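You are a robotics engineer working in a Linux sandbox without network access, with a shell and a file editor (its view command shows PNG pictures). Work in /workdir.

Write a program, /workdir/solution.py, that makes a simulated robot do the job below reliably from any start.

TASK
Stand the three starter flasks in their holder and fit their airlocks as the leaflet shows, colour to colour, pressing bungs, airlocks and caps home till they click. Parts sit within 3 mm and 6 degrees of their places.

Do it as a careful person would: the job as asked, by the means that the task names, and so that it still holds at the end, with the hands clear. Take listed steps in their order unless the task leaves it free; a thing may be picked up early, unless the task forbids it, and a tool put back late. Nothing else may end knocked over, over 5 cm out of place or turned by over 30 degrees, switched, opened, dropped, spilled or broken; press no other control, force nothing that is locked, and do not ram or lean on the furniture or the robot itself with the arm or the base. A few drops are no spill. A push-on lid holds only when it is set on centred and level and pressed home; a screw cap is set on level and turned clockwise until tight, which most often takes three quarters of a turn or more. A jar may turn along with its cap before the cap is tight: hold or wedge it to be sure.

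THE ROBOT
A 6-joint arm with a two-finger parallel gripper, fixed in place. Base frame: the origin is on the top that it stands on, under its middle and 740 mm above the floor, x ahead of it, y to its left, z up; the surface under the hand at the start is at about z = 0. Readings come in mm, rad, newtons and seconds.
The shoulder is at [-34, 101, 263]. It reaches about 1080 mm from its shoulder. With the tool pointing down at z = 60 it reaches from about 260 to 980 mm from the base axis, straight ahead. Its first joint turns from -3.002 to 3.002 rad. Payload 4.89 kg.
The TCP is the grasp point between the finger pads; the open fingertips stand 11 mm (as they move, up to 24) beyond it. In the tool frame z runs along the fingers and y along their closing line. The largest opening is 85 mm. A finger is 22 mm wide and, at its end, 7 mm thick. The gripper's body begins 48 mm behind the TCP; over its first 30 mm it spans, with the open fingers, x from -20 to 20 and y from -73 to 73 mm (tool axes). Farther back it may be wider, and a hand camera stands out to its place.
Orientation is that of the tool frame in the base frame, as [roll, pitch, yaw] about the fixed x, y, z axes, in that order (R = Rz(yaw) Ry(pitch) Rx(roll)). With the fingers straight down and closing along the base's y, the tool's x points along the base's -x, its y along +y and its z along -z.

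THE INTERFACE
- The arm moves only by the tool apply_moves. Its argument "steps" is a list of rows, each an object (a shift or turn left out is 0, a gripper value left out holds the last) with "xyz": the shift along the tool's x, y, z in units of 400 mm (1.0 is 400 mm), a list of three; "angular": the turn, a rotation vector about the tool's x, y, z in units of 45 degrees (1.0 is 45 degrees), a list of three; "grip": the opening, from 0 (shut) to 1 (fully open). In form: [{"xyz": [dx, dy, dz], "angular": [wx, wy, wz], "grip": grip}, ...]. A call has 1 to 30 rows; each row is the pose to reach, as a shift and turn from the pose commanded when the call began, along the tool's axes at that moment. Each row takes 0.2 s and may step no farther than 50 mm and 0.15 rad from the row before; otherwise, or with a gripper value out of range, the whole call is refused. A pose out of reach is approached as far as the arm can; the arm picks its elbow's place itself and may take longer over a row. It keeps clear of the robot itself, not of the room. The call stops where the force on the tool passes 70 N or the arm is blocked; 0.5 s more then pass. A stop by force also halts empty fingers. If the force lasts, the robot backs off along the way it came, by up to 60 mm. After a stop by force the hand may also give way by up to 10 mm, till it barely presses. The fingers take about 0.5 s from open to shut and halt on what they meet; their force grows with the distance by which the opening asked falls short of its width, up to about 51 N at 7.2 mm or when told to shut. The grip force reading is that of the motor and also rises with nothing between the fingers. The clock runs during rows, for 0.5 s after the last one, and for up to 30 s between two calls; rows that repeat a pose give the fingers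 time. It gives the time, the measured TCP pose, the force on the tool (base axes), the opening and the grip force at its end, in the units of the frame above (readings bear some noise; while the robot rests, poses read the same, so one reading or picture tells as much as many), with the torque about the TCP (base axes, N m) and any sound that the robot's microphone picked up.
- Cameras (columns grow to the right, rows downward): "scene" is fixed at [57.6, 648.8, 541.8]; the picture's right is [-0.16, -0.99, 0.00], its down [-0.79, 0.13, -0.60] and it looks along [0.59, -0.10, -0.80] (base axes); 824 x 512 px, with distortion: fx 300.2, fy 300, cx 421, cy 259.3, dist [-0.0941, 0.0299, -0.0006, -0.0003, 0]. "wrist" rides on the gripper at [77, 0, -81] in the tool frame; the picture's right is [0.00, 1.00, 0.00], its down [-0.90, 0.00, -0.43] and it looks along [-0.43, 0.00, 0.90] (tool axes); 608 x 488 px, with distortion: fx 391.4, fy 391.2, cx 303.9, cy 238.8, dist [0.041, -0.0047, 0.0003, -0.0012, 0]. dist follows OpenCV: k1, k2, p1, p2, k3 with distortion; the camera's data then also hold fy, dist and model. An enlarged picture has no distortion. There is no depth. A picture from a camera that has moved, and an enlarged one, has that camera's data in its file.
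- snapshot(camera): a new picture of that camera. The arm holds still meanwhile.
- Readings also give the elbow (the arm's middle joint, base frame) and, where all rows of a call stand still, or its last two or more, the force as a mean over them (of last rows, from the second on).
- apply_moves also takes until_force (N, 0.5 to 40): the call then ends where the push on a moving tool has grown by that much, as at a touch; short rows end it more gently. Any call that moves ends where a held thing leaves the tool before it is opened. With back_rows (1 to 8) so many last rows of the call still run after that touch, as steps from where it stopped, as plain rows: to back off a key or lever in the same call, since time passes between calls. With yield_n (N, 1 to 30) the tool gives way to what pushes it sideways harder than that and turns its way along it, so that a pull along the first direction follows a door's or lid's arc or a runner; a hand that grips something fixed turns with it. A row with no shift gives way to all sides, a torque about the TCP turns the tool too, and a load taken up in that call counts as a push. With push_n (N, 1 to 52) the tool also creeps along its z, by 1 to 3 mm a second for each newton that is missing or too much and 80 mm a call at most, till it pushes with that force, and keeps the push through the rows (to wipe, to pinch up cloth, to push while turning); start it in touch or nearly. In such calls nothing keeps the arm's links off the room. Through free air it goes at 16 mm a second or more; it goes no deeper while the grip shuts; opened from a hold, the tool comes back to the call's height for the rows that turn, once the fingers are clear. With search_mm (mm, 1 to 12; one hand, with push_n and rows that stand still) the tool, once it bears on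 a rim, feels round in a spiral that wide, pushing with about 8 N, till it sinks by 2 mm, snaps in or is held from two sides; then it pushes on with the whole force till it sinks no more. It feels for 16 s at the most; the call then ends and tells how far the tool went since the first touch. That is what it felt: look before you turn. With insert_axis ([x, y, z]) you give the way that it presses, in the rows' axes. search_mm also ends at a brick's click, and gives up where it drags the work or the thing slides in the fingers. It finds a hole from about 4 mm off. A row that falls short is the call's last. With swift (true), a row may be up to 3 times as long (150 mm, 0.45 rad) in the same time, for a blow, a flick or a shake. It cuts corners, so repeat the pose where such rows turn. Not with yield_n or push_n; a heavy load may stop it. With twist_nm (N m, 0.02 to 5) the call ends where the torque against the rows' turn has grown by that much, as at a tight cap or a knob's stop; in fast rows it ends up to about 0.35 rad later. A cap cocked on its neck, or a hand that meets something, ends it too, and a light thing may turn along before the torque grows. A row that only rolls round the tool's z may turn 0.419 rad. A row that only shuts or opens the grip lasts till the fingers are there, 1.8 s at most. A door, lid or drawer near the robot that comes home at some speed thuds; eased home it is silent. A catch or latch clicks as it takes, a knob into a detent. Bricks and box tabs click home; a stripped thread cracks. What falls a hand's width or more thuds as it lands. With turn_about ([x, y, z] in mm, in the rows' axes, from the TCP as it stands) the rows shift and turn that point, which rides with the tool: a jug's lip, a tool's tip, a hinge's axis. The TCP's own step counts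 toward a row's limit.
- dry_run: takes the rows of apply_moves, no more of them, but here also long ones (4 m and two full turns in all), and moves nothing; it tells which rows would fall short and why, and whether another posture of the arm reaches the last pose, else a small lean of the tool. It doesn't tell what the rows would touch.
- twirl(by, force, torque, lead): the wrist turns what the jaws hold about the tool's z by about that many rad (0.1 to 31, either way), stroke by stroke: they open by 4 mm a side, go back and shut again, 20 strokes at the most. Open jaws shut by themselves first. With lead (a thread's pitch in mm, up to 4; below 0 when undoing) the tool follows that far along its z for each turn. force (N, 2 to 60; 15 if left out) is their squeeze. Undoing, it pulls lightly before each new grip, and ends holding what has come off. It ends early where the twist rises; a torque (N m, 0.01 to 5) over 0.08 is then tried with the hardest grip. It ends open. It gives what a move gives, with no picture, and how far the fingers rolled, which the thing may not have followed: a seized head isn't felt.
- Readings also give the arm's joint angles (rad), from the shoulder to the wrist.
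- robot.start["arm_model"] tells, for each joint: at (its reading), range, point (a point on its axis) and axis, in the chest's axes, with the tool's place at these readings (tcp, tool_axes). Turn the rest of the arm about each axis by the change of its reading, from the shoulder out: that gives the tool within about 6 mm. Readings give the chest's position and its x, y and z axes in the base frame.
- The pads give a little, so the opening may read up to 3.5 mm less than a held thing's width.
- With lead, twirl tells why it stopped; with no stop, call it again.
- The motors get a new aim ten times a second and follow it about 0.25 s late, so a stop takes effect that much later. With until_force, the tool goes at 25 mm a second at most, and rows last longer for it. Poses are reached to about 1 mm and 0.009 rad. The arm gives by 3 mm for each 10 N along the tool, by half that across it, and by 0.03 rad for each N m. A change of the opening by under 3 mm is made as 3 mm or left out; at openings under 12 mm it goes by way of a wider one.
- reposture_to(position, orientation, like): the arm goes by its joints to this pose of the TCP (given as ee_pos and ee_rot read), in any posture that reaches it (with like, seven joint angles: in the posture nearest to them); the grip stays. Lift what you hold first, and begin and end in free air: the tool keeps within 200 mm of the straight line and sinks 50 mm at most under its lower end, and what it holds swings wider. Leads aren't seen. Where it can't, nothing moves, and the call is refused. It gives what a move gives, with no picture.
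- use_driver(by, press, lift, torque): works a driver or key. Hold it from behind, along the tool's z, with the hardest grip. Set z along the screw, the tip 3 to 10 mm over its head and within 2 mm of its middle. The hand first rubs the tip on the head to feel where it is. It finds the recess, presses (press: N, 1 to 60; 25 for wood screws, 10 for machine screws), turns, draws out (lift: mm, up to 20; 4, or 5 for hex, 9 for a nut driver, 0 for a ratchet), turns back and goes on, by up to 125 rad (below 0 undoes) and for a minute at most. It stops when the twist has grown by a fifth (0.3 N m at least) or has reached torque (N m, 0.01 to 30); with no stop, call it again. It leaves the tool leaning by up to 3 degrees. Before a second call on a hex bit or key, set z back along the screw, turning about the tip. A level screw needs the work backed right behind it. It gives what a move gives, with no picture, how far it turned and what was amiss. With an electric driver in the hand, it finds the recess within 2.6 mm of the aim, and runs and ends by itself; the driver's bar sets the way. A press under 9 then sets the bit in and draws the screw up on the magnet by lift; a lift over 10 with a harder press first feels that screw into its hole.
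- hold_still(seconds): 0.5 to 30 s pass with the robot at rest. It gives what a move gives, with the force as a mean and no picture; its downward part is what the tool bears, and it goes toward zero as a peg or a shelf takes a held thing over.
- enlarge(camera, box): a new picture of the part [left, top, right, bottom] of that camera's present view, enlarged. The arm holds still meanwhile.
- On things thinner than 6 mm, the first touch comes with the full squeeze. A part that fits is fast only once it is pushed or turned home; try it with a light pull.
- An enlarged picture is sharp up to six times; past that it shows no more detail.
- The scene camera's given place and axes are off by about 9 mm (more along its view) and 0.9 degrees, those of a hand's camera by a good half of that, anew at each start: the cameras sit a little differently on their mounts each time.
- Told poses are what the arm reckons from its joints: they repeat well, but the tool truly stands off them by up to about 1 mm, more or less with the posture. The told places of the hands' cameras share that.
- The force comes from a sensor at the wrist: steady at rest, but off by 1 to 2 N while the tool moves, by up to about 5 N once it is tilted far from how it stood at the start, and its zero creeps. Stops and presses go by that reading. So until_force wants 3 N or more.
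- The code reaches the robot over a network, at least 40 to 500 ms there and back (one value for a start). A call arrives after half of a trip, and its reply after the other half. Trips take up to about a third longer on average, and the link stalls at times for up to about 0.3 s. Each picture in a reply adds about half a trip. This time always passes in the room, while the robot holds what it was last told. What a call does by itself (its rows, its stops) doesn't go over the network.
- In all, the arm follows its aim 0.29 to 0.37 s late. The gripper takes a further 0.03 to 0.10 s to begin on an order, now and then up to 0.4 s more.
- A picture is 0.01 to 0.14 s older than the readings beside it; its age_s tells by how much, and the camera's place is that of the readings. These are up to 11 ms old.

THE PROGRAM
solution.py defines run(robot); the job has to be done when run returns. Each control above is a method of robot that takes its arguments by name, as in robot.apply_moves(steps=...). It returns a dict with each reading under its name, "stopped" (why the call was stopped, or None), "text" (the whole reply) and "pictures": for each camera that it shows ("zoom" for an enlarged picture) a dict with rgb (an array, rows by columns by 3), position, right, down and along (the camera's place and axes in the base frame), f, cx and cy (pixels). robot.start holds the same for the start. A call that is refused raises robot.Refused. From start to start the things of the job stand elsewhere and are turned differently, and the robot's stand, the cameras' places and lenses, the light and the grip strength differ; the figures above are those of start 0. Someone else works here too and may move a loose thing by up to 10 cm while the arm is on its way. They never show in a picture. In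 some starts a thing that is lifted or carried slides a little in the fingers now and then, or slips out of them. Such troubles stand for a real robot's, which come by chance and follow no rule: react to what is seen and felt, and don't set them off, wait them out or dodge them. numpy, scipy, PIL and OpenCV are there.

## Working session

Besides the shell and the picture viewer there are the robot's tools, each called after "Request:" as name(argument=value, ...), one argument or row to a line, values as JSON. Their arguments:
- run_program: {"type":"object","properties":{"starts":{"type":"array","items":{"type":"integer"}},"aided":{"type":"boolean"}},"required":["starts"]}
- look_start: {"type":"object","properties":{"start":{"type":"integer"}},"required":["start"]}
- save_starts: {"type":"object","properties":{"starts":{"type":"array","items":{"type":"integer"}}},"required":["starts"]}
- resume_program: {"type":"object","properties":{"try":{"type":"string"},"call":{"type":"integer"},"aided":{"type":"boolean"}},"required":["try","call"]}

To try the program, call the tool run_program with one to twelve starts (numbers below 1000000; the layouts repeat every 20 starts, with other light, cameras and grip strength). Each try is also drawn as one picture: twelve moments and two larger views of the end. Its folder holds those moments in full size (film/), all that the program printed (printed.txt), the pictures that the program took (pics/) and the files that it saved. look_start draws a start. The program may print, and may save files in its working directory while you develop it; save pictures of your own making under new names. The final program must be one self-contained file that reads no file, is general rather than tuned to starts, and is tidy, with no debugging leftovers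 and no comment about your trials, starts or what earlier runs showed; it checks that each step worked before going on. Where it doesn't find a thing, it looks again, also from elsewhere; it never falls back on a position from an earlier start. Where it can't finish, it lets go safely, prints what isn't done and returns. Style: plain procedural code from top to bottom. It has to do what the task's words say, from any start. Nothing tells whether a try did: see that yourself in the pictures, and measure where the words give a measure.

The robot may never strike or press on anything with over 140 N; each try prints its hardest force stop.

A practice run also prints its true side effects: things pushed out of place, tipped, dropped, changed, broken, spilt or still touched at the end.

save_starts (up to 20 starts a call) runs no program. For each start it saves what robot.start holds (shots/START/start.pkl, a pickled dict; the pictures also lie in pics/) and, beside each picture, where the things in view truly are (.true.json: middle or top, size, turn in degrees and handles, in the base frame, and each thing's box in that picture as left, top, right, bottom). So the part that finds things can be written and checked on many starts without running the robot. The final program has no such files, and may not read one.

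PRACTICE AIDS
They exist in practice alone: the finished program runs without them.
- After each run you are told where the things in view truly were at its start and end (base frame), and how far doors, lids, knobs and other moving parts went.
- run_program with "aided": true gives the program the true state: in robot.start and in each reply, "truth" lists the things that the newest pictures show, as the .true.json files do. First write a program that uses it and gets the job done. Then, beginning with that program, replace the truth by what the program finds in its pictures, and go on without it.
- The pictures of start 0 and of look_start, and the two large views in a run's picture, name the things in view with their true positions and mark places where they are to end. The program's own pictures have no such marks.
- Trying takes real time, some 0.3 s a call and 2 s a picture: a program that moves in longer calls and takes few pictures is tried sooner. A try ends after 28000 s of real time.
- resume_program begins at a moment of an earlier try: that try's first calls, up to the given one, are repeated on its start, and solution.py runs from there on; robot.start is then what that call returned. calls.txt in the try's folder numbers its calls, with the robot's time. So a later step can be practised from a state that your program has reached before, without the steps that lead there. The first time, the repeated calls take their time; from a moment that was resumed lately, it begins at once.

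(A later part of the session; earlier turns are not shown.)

View /workdir/tmp/a.png

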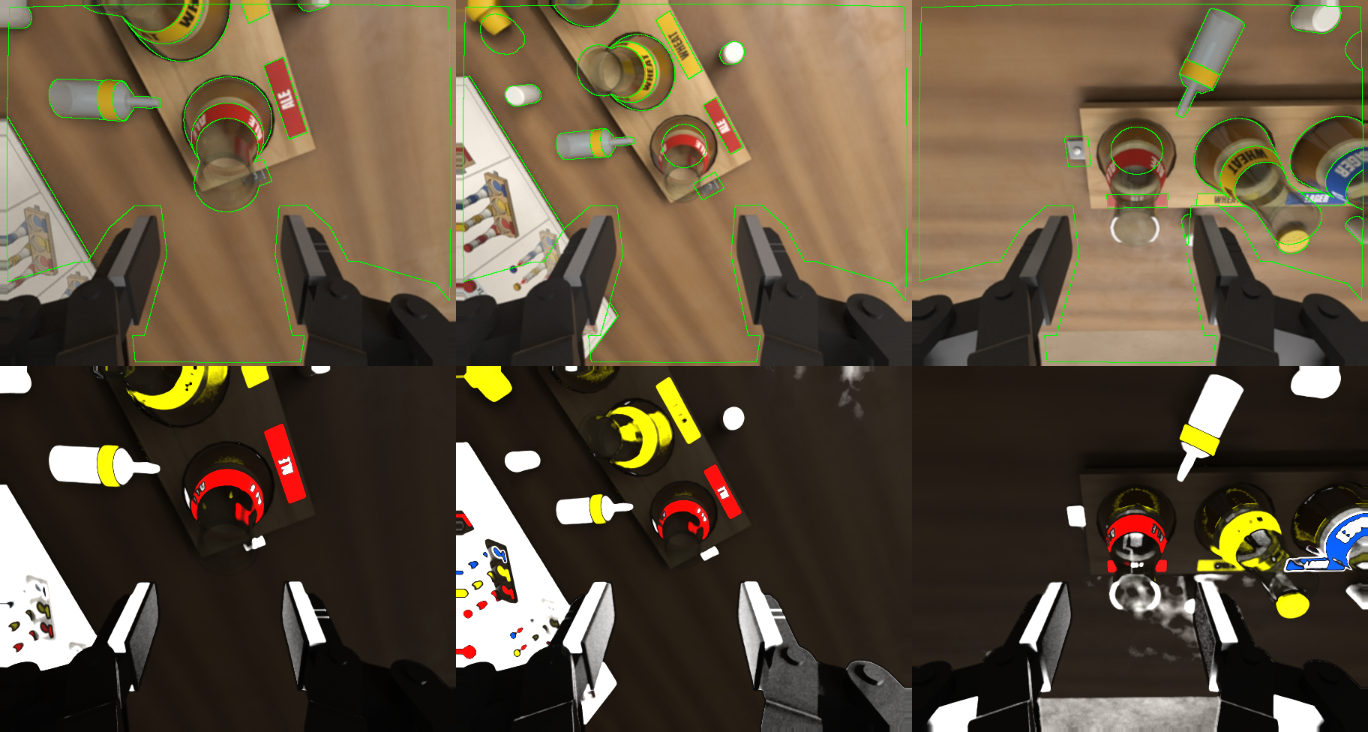

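```bash
cd /workdir; wc -l dev/*.py; cat build.sh; cat dev/p3_vision.py
```

```text
    79 dev/base0.py
   128 dev/dev.py
    20 dev/e1.py
    44 dev/e2.py
    19 dev/e3.py
   309 dev/p1_geometry.py
   203 dev/p2_motion.py
   562 dev/p3_vision.py
   232 dev/p4_plan.py
   657 dev/p5_job.py
    38 dev/survey0.py
    34 dev/x_exp.py
    36 dev/x_shapes.py
     3 dev/x_survey.py
  2364 total
#!/bin/bash
# build.sh            -> final program
# build.sh V [RESUME] [EXTRA] -> with development hooks
cd /workdir
cat dev/p1_geometry.py dev/p2_motion.py dev/p3_vision.py dev/p4_plan.py dev/p5_job.py > solution.py
if [ -n "$1" ]; then
  echo -e "\nVERBOSE = $1\nRESUME = '$2'" >> solution.py
  cat dev/dev.py >> solution.py
  if [ -n "$3" ]; then cat $3 >> solution.py; fi
fi
python -c "import ast;ast.parse(open('solution.py').read())"


# ---------------------------------------------------------------- pictures

# How a face looks. The first four are told by their colour; "glass" may look like anything.
LOOKS = ("red", "yellow", "blue", "grey", "bare", "glass", "hidden")
GREY, BARE, GLASS, HIDDEN = range(3, 7)
TABLE_CHROMA = np.array([0.27, 0.30])
MOUNT_DOUBT = np.array([5, 5, 9, 0.012, 0.012, 0.012])  # how far the hand's camera may sit off its told pose


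def prepare(raw, on_hand):
    """A picture without distortion, with its camera's data."""
    lens = np.array([[raw["f"], 0, raw["cx"]], [0, raw.get("fy", raw["f"]), raw["cy"]], [0, 0, 1]], float)
    size = raw["rgb"].shape[1::-1]
    u, v = cv2.initUndistortRectifyMap(lens, np.array(raw.get("dist", [0] * 5), float), None, lens, size, cv2.CV_32F)
    left, _, right = np.linalg.svd(np.array([raw["right"], raw["down"], raw["along"]], float))
    axes, place = left @ right, np.array(raw["position"], float)
    tool = axes.T @ S.camera_axes
    return {"rgb": cv2.remap(raw["rgb"].astype(np.float32), u, v, cv2.INTER_CUBIC, None, cv2.BORDER_REPLICATE),
            "outside": (u < 1) | (v < 1) | (u > size[0] - 2) | (v > size[1] - 2),
            "f": lens.diagonal()[:2], "centre": lens[:2, 2], "place": place, "axes": axes,
            "hand": (place - tool @ S.camera_place, tool, S.width) if on_hand else None}


def chroma(pic):
    rgb = np.log(np.maximum(cv2.GaussianBlur(pic["rgb"], (0, 0), 0.7), 0) + 4)
    return rgb[..., :2] - rgb[..., 1:]


def measure_cast(pics):
    """How far the table's colour is off its usual one: where it is not overexposed, and all over."""
    grid = to_world(S.holder, grid_of((-380, -300), (400, 180), 0, 10.0))
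    table = top_view(pics, [np.dstack([chroma(pic), pic["rgb"][..., 0]]) for pic in pics], grid).reshape(-1, 3)
    table, red = table[table[:, 2] > 0, :2], table[table[:, 2] > 0, 2]
    return np.array([np.median(table[red <= max(235, np.percentile(red, 5))], 0), np.median(table, 0)]) - TABLE_CHROMA


def classify(pic, cast):
    """Add, for each look, a map from 0 to 1 of where the picture shows it."""
    glare = np.clip((pic["rgb"] - 235) / 15, 0, 1)  # where a channel is brighter than it reads
    u, v = np.moveaxis(chroma(pic) - cast[0] - glare[..., :1] * (cast[1] - cast[0]), -1, 0)
    light = cv2.GaussianBlur(pic["rgb"].max(-1), (0, 0), 0.7)
    lit = (light - 28) / 16
    margins = [np.minimum.reduce([(u - v - 0.3) / 0.2, (u - 0.35) / 0.2, lit]),
               np.minimum.reduce([(v - u - 0.3) / 0.2, (0.33 + 0.06 * v - u) / 0.08, lit]),
               np.minimum.reduce([(-u - v - 0.33 + 0.3 * (glare[..., 2] - glare[..., 0])) / 0.14, lit]),
               np.minimum.reduce([(0.35 - u - v) / 0.14, (0.11 + u + v) / 0.1, (0.2 - abs(u - v)) / 0.1, (light - 55) / 25])]
    pic["maps"] = np.stack([np.clip(m + 0.5, 0, 1) for m in margins], -1).astype(np.float32)
    pic["light"] = light
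    return pic


def take_picture():
    """A new picture from the hand; its camera's pose also tells the tool's pose more finely than the readings."""
    pic = prepare(S.robot.snapshot(camera="wrist")["pictures"]["wrist"], True)
    set_pose(*pic["hand"][:2])
    return classify(pic, S.cast)


def camera(pic):
    """The place of a picture's camera, and its right, down and along as rows."""
    if pic["hand"] is None:
        return pic["place"], pic["axes"]
    return pic["place"] + S.mount[:3] @ pic["axes"], turn(S.mount[3:]).T @ pic["axes"]


def pixels(pic, seen):
    """Where points that are given in the camera's axes show in the picture."""
    return pic["centre"] + pic["f"] * seen[..., :2] / np.maximum(seen[..., 2:], 8)


def project(pic, points):
    place, axes = camera(pic)
    return pixels(pic, (points - place) @ axes.T)


def at_height(pic, pixel, z):
    """The point at height z that shows at a pixel."""
    place, axes = camera(pic)
    ray = np.r_[(pixel - pic["centre"]) / pic["f"], 1] @ axes
    return place + ray * (z - place[2]) / min(ray[2], -1e-3)


def sample(image, points, outside=0):
    points = points.astype(np.float32)
    return cv2.remap(image, points[..., 0], points[..., 1], cv2.INTER_LINEAR, None, cv2.BORDER_CONSTANT, outside)


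def corners(low, high):
    return np.array([(x, y, z) for x in (low[0], high[0]) for y in (low[1], high[1]) for z in (low[2], high[2])], float)


def faces_of(thing):
    """The convex pieces of a thing as (points in its own axes, look)."""
    key = thing["kind"], thing["colour"]
    if key not in S.faces:
        if thing["kind"] == "holder":
            faces = [(circle(29.4, POCKET_FLOOR + 0.2, 48) + (pocket_x(c), 0, 0), c) for c in COLOURS]
            faces += [(corners((-36, -67, HOLDER_TOP), (36, -49, HOLDER_TOP)) + (pocket_x(c), 0, 0), c) for c in COLOURS]
            faces += [(corners((164, -17, 0), (188, 17, 8)) * (side, 1, 1), "glass") for side in (-1, 1)]
        elif thing["kind"] == "stand":
            faces = [(corners(STAND_SIZE * (-0.5, -0.5, 0), STAND_SIZE * (0.5, 0.5, 1)), "bare")]
        elif thing["kind"] == "leaflet":
            sheet = corners((-LEAFLET_WIDTH / 2, 0, 0), (LEAFLET_WIDTH / 2, 0, LEAFLET_LENGTH))
            faces = [(sheet @ turn([-LEAFLET_LEAN, 0, 0]).T, "grey")]
        else:
            faces = [(np.vstack([circle(r0, h0, 40), circle(r1, h1, 40)]), thing["colour"] if look == "colour" else look)
                     for h0, r0, h1, r1, look in CONES[thing["kind"]]]
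        S.faces[key] = [(points, LOOKS.index(look)) for points, look in faces]
    return S.faces[key]


def fill(image, outline, value):
    cv2.fillConvexPoly(image, np.round(np.clip(outline, -2e4, 2e4) * 16).astype(np.int32), value, cv2.LINE_8, 4)


def hull_order(points):
    return cv2.convexHull(points.astype(np.float32), returnPoints=False)[:, 0]


def hand_mask(pic):
    """Where a picture shows nothing, or the robot's own fingers."""
    mask = pic["outside"].astype(np.uint8)
    if pic["hand"] is not None:
        p, R, width = pic["hand"]
        y, z, slack = width / 2, fingertip(width), S.mount_slack
        pad = np.vstack([corners((-11 - slack, y - slack, z - 39), (11 + slack, y + 7 + slack, z + slack / 2)),
                         corners((-8 - slack, y, z - 39), (8 + slack, y + 14 + slack, z - 10))])
        link = np.vstack([corners((-12 - slack, y + 4, z - 42), (12 + slack, y + 15 + slack, z - 34)),
                          corners((-15 - slack, y + 10, z - 58), (15 + slack, y + 30 + slack, z - 46)),
                          corners((-19 - slack, y / 2 + 4, -56), (19 + slack, y / 2 + 20, -50))])
        for piece in (pad, link):
            for side in (-1, 1):
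                outline = project(pic, p + (piece * (1, side, 1)) @ R.T)
                fill(mask, outline[hull_order(outline)], 1)
    return mask > 0


def outlines(pic, things):
    """The things' faces in a picture, farthest first, as (thing, look, outline in pixels, outline in space)."""
    place, axes = camera(pic)
    size = np.array(pic["outside"].shape[::-1])
    found = []
    for thing in things:
        squash = min(S.width / 39, 1) if thing is S.held and thing["kind"] == "bung" else 1
        for points, look in faces_of(thing):
            points = to_world(thing, points * (1, squash, 1))
            seen = (points - place) @ axes.T
            flat = pixels(pic, seen)
            if seen[:, 2].max() > 20 and np.all(flat.max(0) > 0) and np.all(flat.min(0) < size):
                order = hull_order(flat)
                depth = np.linalg.norm(points.mean(0) - place) + 1e4 * (thing["kind"] not in CONES)
                found.append((depth, thing, look, flat[order], points[order]))
    return [face[1:] for face in sorted(found, key=lambda face: -face[0])]


def draw(pic, things):
    """The picture as it is expected: the number of the face at each pixel, the faces, and each number's look."""
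    faces = outlines(pic, things)
    numbers = np.zeros(pic["outside"].shape, np.uint8)
    for number, (_, _, outline, _) in enumerate(faces, 1):
        fill(numbers, outline, number)
    numbers[hand_mask(pic)] = len(faces) + 1
    return numbers, faces, np.array([BARE] + [face[1] for face in faces] + [HIDDEN])


# ---------------------------------------------------------------- measuring by edges

def find_edges(pic, drawing, things, reach):
    """Points on the things' expected edges, the edges' normals, and how far out along these they really show."""
    numbers, faces, looks = drawing
    ours = np.array([False] + [any(face[0] is thing for thing in things) for face in faces] + [False])

    def number_at(points):
        return cv2.remap(numbers, points[None].astype(np.float32), None, cv2.INTER_NEAREST, None,
                         cv2.BORDER_CONSTANT, len(faces) + 1)[0]

    found = []
    for number in np.flatnonzero(ours):
        _, look, outline, points = faces[number - 1]
        sides = np.roll(outline, -1, 0) - outline
        ends = np.cumsum(np.linalg.norm(sides, axis=1))
        if ends[-1] < 8:
            continue
        steps = np.arange(0.5, ends[-1], max(2.5, ends[-1] / 150))
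        side = np.searchsorted(ends, steps)
        share = (ends[side] - steps) / np.linalg.norm(sides[side], axis=1)
        points = share[:, None] * points[side] + (1 - share[:, None]) * np.roll(points, -1, 0)[side]
        flat, normal = project(pic, points), unit(sides[side] @ [[0, -1], [1, 0]])
        beyond = number_at(flat + 2.2 * normal)
        keep = number_at(flat - 0.8 * normal) == number
        keep &= (looks[beyond] != look) | ((look == GREY) & ~ours[beyond])
        keep &= (look < BARE) | (ours[beyond] & (looks[beyond] < BARE))
        for distance in (2.2, 3 + reach, -3 - reach):
            keep &= looks[number_at(flat + distance * normal)] != HIDDEN
        found.append((points[keep], normal[keep], np.full(keep.sum(), look), looks[beyond][keep]))
    if sum(len(face[0]) for face in found) < 6:
        return np.zeros((0, 3)), np.zeros((0, 2)), np.zeros(0)
    points, normal, inner, outer = (np.concatenate(column) for column in zip(*found))

    sign = (inner[:, None] == np.arange(4)).astype(float) - (outer[:, None] == np.arange(4))
    return locate_edges(pic, pic["maps"], sign, (inner == GREY) & (outer >= GREY), points, normal, reach)


def finger_edges(pic, reach):
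    """The same for the far sides and the ends of the finger pads."""
    p, R, width = pic["hand"]
    y, z = width / 2, fingertip(width)
    points, normals = [], []
    for side in (-1, 1):
        middle = project(pic, p + R @ (0, side * y, z - 15))
        for a, b in (((-11, side * y, z - 30), (-11, side * y, z - 7)), ((-5, side * y, z), (5, side * y, z))):
            points.append(p + np.linspace(a, b, 10) @ R.T)
            first, last = project(pic, points[-1][[0, -1]])
            normal = unit((last - first) @ [[0, -1], [1, 0]])
            normals += [normal * np.sign(normal @ (first - middle))] * 10
    dark = np.clip(3 - 4 * pic["light"] / np.median(pic["light"]), 0, 1)
    return locate_edges(pic, dark, np.ones((40, 1)), np.zeros(40, bool), np.vstack(points), np.array(normals), reach)


def locate_edges(pic, maps, sign, pale, points, normal, reach):
    """Search along each normal for the step down in a signed sum of maps; at pale points any contrast counts too."""
    flat = project(pic, points)
    along = np.arange(-reach - 3, reach + 3.1, 0.5)

    def steps_in(image):
        profile = sample(image, flat[:, None] + along[:, None] * normal[:, None])
        total = np.cumsum(profile.reshape(len(flat), len(along), -1), 1)
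        return (2 * total[:, 6:-6] - total[:, :-12] - total[:, 12:]) / 6

    step = np.sum(steps_in(maps) * sign[:, None], -1)
    contrast = np.linalg.norm(steps_in(pic["rgb"]), axis=-1) / (sample(pic["light"], flat[None]).T + 20)
    step[pale] = 0.2 * step[pale] + 0.9 * (contrast / (contrast + 0.12))[pale]
    best = np.argmax(step * (1 - 0.3 * (along[6:-6] / reach) ** 2), 1)
    offset = along[6:-6][best] + 0.25

    # The edge lies where the colour is half way between those on its two sides.
    rgb = sample(pic["rgb"], flat[:, None] + (offset[:, None] + np.arange(-3, 3.1, 0.5))[..., None] * normal[:, None])
    inside, outside = rgb[:, :3].mean(1, keepdims=True), rgb[:, -3:].mean(1, keepdims=True)
    mix = np.sum((rgb - outside) * (inside - outside), -1) / (np.sum((inside - outside) ** 2, -1) + 1)
    fine = 0.5 * np.clip(mix[:, 2:-2], -0.2, 1.2).sum(1) - 2.25
    keep = step[np.arange(len(best)), best] > 0.35
    return points[keep], normal[keep], (offset + np.clip(fine, -1.5, 1.5))[keep]


def freedom(things, pivot, frame, shifts, turns):
    """Things that move as one: by about these shifts along a frame's axes, and these turns about them at a pivot."""
    return {"things": things, "pivot": np.array(pivot, float), "frame": frame,
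            "spread": np.r_[np.broadcast_to(shifts, 3), np.broadcast_to(turns, 3)] + 1e-6}


def adjust(pics, groups, reaches=(10, 5, 3, 2), calibrate=False):
    """Move the groups, and the camera on its mount if asked, till their edges fit; gives each one's fitting points.

    The fingers' edges help with the camera only once it is nearly right, since they are so close to it."""
    spread = np.concatenate([group["spread"] for group in groups] + [calibrate * MOUNT_DOUBT + 1e-6])
    moved = np.r_[np.zeros(6 * len(groups)), calibrate * S.mount]
    others = [thing for thing in known_things() if not any(thing is t for g in groups for t in g["things"])]
    fitting = np.zeros(len(groups), int)
    for reach in reaches:
        rows, offsets, weights, owners = [], [], [], []
        for pic in pics:
            place, axes = camera(pic)
            drawing = draw(pic, others + [thing for group in groups for thing in group["things"]])
            edges = [find_edges(pic, drawing, group["things"], reach) for group in groups]
            if calibrate and reach < 7:
                edges.append(finger_edges(pic, 2 * reach))
            for i, (points, normal, offset) in enumerate(edges):
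                seen = (points - place) @ axes.T
                normal = normal * pic["f"] / seen[:, 2:]
                slope = np.c_[normal, -np.sum(normal * seen[:, :2], 1) / seen[:, 2]]
                row = np.zeros((len(points), len(spread)))
< truncated lines 301-313 >
...ows + np.eye(len(spread)), weighted @ offsets - moved / spread)
            misfit = offsets - rows @ step
        step *= spread
        moved += step
        for i, group in enumerate(groups):
            shift, twist = group["frame"] @ step[6 * i:6 * i + 3], turn(group["frame"] @ step[6 * i + 3:6 * i + 6])
            for thing in group["things"]:
                thing["o"] = group["pivot"] + shift + twist @ (thing["o"] - group["pivot"])
                thing["R"] = twist @ thing["R"]
            group["pivot"] = group["pivot"] + shift
            fitting[i] = np.sum(abs(misfit[owners == i]) < 1.2)
        if calibrate:
            S.mount = moved[-6:].copy()
    return fitting


def find_circles(pic, pose, circles, contrast):
    """How well and how far off a pose's axis these circles fit best: (radius, height, 1 for an edge or -1 for none)."""
    shifts = grid_of((-5.4, -5.4), (5.5, 5.5), 0, 0.2).reshape(-1, 1, 3)
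    rgb, fits = cv2.GaussianBlur(pic["rgb"], (0, 0), 1.2), 0
    for radius, height, sign in circles:
        inside, outside = (sample(rgb, project(pic, to_world(pose, shifts + circle(radius + step, height, 72))))
                           for step in (-0.35, 0.35))
        fits = fits + sign * np.tanh(np.linalg.norm(inside - outside, axis=-1) / contrast).mean(1)
    return fits.max(), pose["R"] @ shifts[fits.argmax(), 0]


# ---------------------------------------------------------------- finding things

def top_view(pics, images, grid):
    """The mean of the pictures' images at the points of a grid in space; 0 where none of them sees."""
    total, count = 0, 0
    for pic, image in zip(pics, images):
        flat = project(pic, grid)
        seen = 1 - sample(hand_mask(pic).astype(np.float32), flat, 1)[..., None]
        total, count = total + seen * sample(image, flat).reshape(*grid.shape[:2], -1), count + seen
    return (total / np.maximum(count, 1)).astype(np.float32)


def best_match(view, grid, pattern, radius, yaws):
    """The place and turn at which a pattern fits all layers of a top view best, and how well."""
    cell = np.linalg.norm(grid[1, 0] - grid[0, 0])
    x, y = np.mgrid[-int(radius / cell):int(radius / cell) + 1, -int(radius / cell):int(radius / cell) + 1] * cell
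    best = (-np.inf,)
    for yaw in yaws:
        weights = pattern(x * np.cos(yaw) + y * np.sin(yaw), y * np.cos(yaw) - x * np.sin(yaw))
        fits = [cv2.filter2D(view[..., i], -1, w.astype(np.float32), borderType=cv2.BORDER_CONSTANT)
                for i, w in enumerate(weights)]
        fit = np.prod(np.maximum(fits, 0.02), 0) ** (1 / len(fits))
        if fit.max() > best[0]:
            best = fit.max(), grid[np.unravel_index(fit.argmax(), fit.shape)] * (1, 1, 0), yaw
    return best


def share(region):
    return region / max(region.sum(), 1)


def holder_pattern(x, y):
    weights = []
    for colour in COLOURS:
        radius, along = np.hypot(x - pocket_x(colour), y), abs(x - pocket_x(colour))
        label = (along < 36) & (abs(y + 58) < 9)
        around = ((radius > 35) & (radius < 44)) | ((along < 50) & (abs(y + 79) < 6)) | ((abs(along - 50) < 7) & (abs(y + 58) < 9))
        weights.append((share(radius < 29) + share(label) - 2 * share(around)) / 2)
    return weights


def grid_of(low, high, z, cell):
    x, y = np.mgrid[low[0]:high[0]:cell, low[1]:high[1]:cell]
    return np.stack([x, y, 0 * x + z], -1)


def find_holder(pics, low=(-500, -1100), high=(1150, 1100), cell=6.0):
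    grid = grid_of(low, high, 13, cell)
    tints = [np.clip(chroma(pic) @ [[1, -1.6, -0.9], [-1, 1, -0.9]] + (0, 0.1, 0), 0, 1) for pic in pics]
    view = top_view(pics, [tint.astype(np.float32) for tint in tints], grid)
    fit, place, yaw = best_match(view, grid, holder_pattern, 180, np.radians(np.arange(0, 360, 3)))
    return fit, new_thing("holder", None, place, turn(yaw * UP))


def stand_pattern(x, y):
    holes = [np.hypot(x - place, y) for place in (-66, 0, 66)]
    body, around = (abs(x) < 90) & (abs(y) < 26), (abs(x) < 105) & (abs(y) < 41)
    return [share((r > 8) & (r < 14)) - share(r < 4.5) for r in holes] + [2 * share(body) - 2 * share(around & ~body)]


def leaflet_pattern(x, y):
    sheet = (abs(x) < LEAFLET_WIDTH / 2) & (y > 0) & (y < 45)
    before = (abs(x) < LEAFLET_WIDTH / 2) & (y < 0) & (y > -25)
    beside = (abs(abs(x) - LEAFLET_WIDTH / 2 - 20) < 20) & (y > 0) & (y < 45)
    return [share(sheet) - 0.7 * share(before) - 0.3 * share(beside)]


def find_fixtures(pics):
    """Find the leaflet and the airlock stand, which the hand has to keep clear of."""
    wood = [np.clip(np.log((pic["light"] + 1) / cv2.blur(pic["light"] + 1, (99, 99))), -0.7, 0.3)
            * (1 - pic["maps"].max(-1)) for pic in pics]
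    searches = [("leaflet", 3, 5.0, [pic["maps"][..., GREY] for pic in pics], leaflet_pattern, 260, range(-30, 31, 2)),
                ("stand", STAND_SIZE[2], 2.5, [np.dstack([light] * 4) for light in wood], stand_pattern, 115, range(-90, 90, 3))]
    S.fixtures = []
    for kind, z, cell, images, pattern, radius, turns in searches:
        grid = to_world(S.holder, grid_of(*WORK_AREA, z, cell))
        fit, place, angle = best_match(top_view(pics, images, grid), grid, pattern, radius, np.radians(turns))
        if fit > 0.2:
            S.fixtures.append(new_thing(kind, None, place, turn((yaw_of(S.holder) + angle) * UP)))
            if kind == "leaflet":
                adjust(pics, [on_table(S.fixtures[-1])], (14, 8, 4))


def on_table(thing, shift=12):
    return freedom([thing], thing["o"], np.eye(3), (shift, shift, 0), (0, 0, 0.1 * (thing["kind"] not in CONES)))


def at_rest(thing):
    """The ways in which a loose part may stand off its present pose."""
    axis = axis_of(thing)
    if abs(axis[2]) > 0.95 and (thing["kind"] == "airlock" or thing["kind"] == "flask" and thing["o"][2] > 3):
        return freedom([thing], middle_of(thing), np.eye(3), (12, 12, 3), (0.08, 0.08, 0))
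    if abs(axis[2]) > 0.95:
        return on_table(thing)
    along = unit(axis * (1, 1, 0))
    frame = np.stack([along, np.cross(UP, along), UP], 1)
    if thing["kind"] == "flask":
        return freedom([thing], on_axis(thing, 10), frame, (12, 12, 2), (0, 0.15, 0.25))
    tipped = thing["kind"] == "airlock" and not thing.get("flat")
    return freedom([thing], middle_of(thing), frame, (12, 12, 6 * tipped), (0, 0.25 * tipped, 0.25))


def backdrop(pic, thing):
    """For each look: where a picture speaks for or against a thing, where else it shows the look, and what is open."""
    numbers, faces, looks = draw(pic, [other for other in known_things() if other is not thing])
    covering = np.array([False] + [face[0]["kind"] in CONES for face in faces] + [True])[numbers]
    layers = {}
    for look in {look for _, look in faces_of(thing) if look < BARE}:
        taken = cv2.dilate((covering | (looks[numbers] == look) | (looks[numbers] == GLASS)).astype(np.uint8),
                           np.ones((3, 3))) > 0
        shown = pic["maps"][..., look]
        lettering = cv2.dilate(pic["maps"][..., GREY], np.ones((2, 2))) if thing["kind"] == "flask" else 0
        against = np.where(covering, 0, np.maximum(1 - shown - lettering, 0))
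        against = against * (0.55 if thing["kind"] == "bell" else 1)  # its shaded side takes on the table's colour
        layers[look] = np.dstack([np.where(taken, 0, shown), against]).astype(np.float32)
    return layers


def match(pic, layers, thing, search):
    """How like a thing the picture is at the best shift within a search range, how much of it shows, and that shift."""
    faces = outlines(pic, [thing])
    if not faces:
        return 0, 0, np.zeros(2)
    every = np.vstack([face[2] for face in faces])
    low, high = np.floor(every.min(0)) - 10, np.ceil(every.max(0)) + 10
    if max(high - low) > 700:
        return 0, 0, np.zeros(2)
    expected = np.full((high - low).astype(int)[::-1], BARE, np.uint8)
    for _, look, outline, _ in faces:
        fill(expected, outline - low, look)
    move = np.array([[1, 0, search - low[0]], [0, 1, search - low[1]]], float)
    fits, amounts = [], []
    for look, layer in layers.items():
        region = (expected == look).astype(np.uint8)
        rim = (cv2.dilate(region, np.ones((9, 9))) > cv2.dilate(region, np.ones((3, 3)))) & (expected != GLASS)
        patch = cv2.warpAffine(layer, move, tuple((high - low).astype(int) + 2 * search), flags=cv2.INTER_NEAREST)
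        pro, contra, stray = (cv2.matchTemplate(patch[..., i], share(part).astype(np.float32), cv2.TM_CCORR)
                              for i, part in ((0, region), (1, region), (0, rim)))
        amounts.append(pro + contra)
        fits.append((pro - contra) / np.maximum(pro + contra, 0.4) - stray)
    fit = np.mean(fits, 0)
    at = np.unravel_index(fit.argmax(), fit.shape)
    return fit[at], np.mean(amounts, 0)[at], np.array(at[::-1]) - search


def hole_mismatch(pic, thing):
    """1 where a bung's top shows no hole or a cap's top shows one, else 0."""
    top = length_of(thing)
    if thing["kind"] not in ("bung", "cap") or angle_between(camera(pic)[0] - thing["o"], axis_of(thing)) > 0.9:
        return 0
    inner, outer = (sample(pic["light"], project(pic, to_world(thing, circle(r, top - 1, 12)))[None]) for r in (2.5, 12))
    return float((np.percentile(inner, 30) < 0.72 * np.median(outer)) != (thing["kind"] == "bung"))


def tell_ends(pic, part):
    """A bell or a cap looks much the same either way round, but its hollow end is unevenly dark inside the rim."""
    toward = unit(camera(pic)[0] - middle_of(part)) @ axis_of(part)
    if part["kind"] in ("bell", "cap") and abs(toward) > 0.6:
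        radii = OUTLINE[part["kind"]][1][0] - np.arange(0, 10.1, 0.5)
        rings = project(pic, to_world(part, [circle(r, length_of(part) * (toward > 0), 24) for r in radii]))
        light, hidden = sample(pic["light"], rings) + 1, sample(hand_mask(pic).astype(np.float32), rings, 1)
        darkest, lightest = np.percentile(light[8:], (10, 90))
        rim = light[3 * (part["kind"] == "cap"):7].max(0)
        evenness = max(np.median(light[7:16].min(0) / rim), darkest / lightest + 0.06)
        if hidden.mean() < 0.1 and (evenness < 0.86 if toward > 0 else evenness > 0.89):
            part.update(turned_round(part))


def likeness(pics, thing, backdrops=None):
    """How like a thing at its pose the pictures are, from -1 to 1, and how many full views of it they amount to."""
    total, amount = 0, 0
    for pic, layers in zip(pics, backdrops or [backdrop(pic, thing) for pic in pics]):
        fit, shown, _ = match(pic, layers, thing, 2)
        total, amount = total + shown * (fit - 0.5 * hole_mismatch(pic, thing)), amount + shown
    return total / max(amount, 0.3), amount


def colour_shown(pic, part):
    """How much of what should be in sight of a part shows its colours, from 0 to 1; 1 if next to nothing is in sight."""
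    numbers, faces, looks = draw(pic, known_things())
    own = np.array([False] + [face[0] is part and face[1] < BARE for face in faces] + [False])[numbers]
    own = cv2.erode(own.astype(np.uint8), np.ones((3, 3))) > 0
    return pic["maps"][own, looks[numbers[own]]].mean() if own.sum() > 150 else 1.0


def resting_poses(kind, place, fallen):
    """The ways in which a part may rest near a place: (its axis, the height of its lower end's middle)."""
    grounds = [0, POCKET_FLOOR + 2, HOLDER_TOP] if distance_to(S.holder, place * (1, 1, 0)) < 25 else [0]
    lying = [(rising(level(yaw), rise), z) for rise, z in [LYING[kind]] + ASKEW_FLASK * (kind == "flask")
             for yaw in np.arange(24) * np.pi / 12]
    if kind == "airlock":
        poses = lying + [(-UP, 94)] * fallen
        if any(thing["kind"] == "stand" and distance_to(thing, place) < 25 for thing in S.fixtures):
            poses.append((UP, 8))
    else:
        poses = [(UP, 0)] + (lying + [(-UP, 32)] * (kind == "bung")) * fallen
    return [(axis, z + ground) for axis, z in poses for ground in (grounds if fallen or kind in ("flask", "airlock") else [0])]


def find_part(pics, thing, near=None, fallen=False):
    """Look for a part in the pictures, everywhere or near a place; True if it was found, and then it has its pose."""
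    kind = thing["kind"]
    mark = {"flask": 69, "bung": 24, "airlock": 42, "bell": 24, "cap": 8}[kind]  # the height of its coloured middle
    look = GREY if kind == "bell" else LOOKS.index(thing["colour"])
    backdrops = [backdrop(pic, thing) for pic in pics]
    guesses = []
    for pic, layers in zip(pics, backdrops):
        blobs = cv2.morphologyEx((layers[look][..., 0] > 0.5).astype(np.uint8), cv2.MORPH_OPEN, np.ones((2, 2)))
        _, _, stats, centres = cv2.connectedComponentsWithStats(cv2.dilate(blobs, np.ones((3, 3))))
        for (_, _, width, height, area), centre in zip(stats[1:], centres[1:]):
            place = at_height(pic, centre, mark if kind == "flask" else 20)
            scale = pic["f"][0] / np.linalg.norm(place - camera(pic)[0])
            if not 120 < area / scale ** 2 < 15000 or not is_on_bench(place, fallen):
                continue
            if near is not None and np.linalg.norm((place - near)[:2]) > 190:
                continue
            found = []
            for axis, z in resting_poses(kind, place, fallen):
                guess = dict(thing, R=align(UP, axis), flat=False)
                guess["o"] = at_height(pic, centre, z + mark * axis[2]) - mark * axis
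                search = int(max(width, height) / 2 + (20 if kind == "flask" else 4) * scale)
                fit, _, shift = match(pic, layers, guess, min(search, 90))
                guess["o"] = at_height(pic, centre + shift, z + mark * axis[2]) - mark * axis
                found.append((fit - 0.5 * hole_mismatch(pic, guess), guess))
            guesses += [(fit, guess) for fit, guess in sorted(found, key=lambda g: -g[0])[:3]
                        if fit > 0.05 and is_on_bench(middle_of(guess), fallen)]
    guesses = [guess for _, guess in sorted(guesses, key=lambda g: -g[0])[:24]]
    guesses.sort(key=lambda guess: -weigh(*likeness(pics, guess, backdrops)))
    best, before = (0.25, None), dict(thing)
    for guess in guesses[:3]:
        thing.update(guess)
        adjust(pics, [at_rest(thing)], (8, 4, 2))
        best = max(best, (weigh(*likeness(pics, thing, backdrops)), dict(thing)), key=lambda b: b[0])
    thing.update(best[1] or before)
    if best[1] is not None:
        thing["state"] = "loose"
        level_out(pics, thing)
    return best[1] is not None


def weigh(fit, amount):
    return fit * amount / (amount + 0.3)


def level_out(pics, thing):
    """An airlock that all but lies flat on the table does lie flat."""
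    if thing["kind"] == "airlock" and abs(axis_of(thing)[2]) < 0.1 and on_axis(thing, 64)[2] < 19.5:
        middle, axis = on_axis(thing, 64), unit(axis_of(thing) * (1, 1, 0))
        thing.update(o=np.r_[middle[:2], 17] - 64 * axis, R=align(UP, axis), flat=True)
        adjust(pics, [at_rest(thing)], (3, 2))
```

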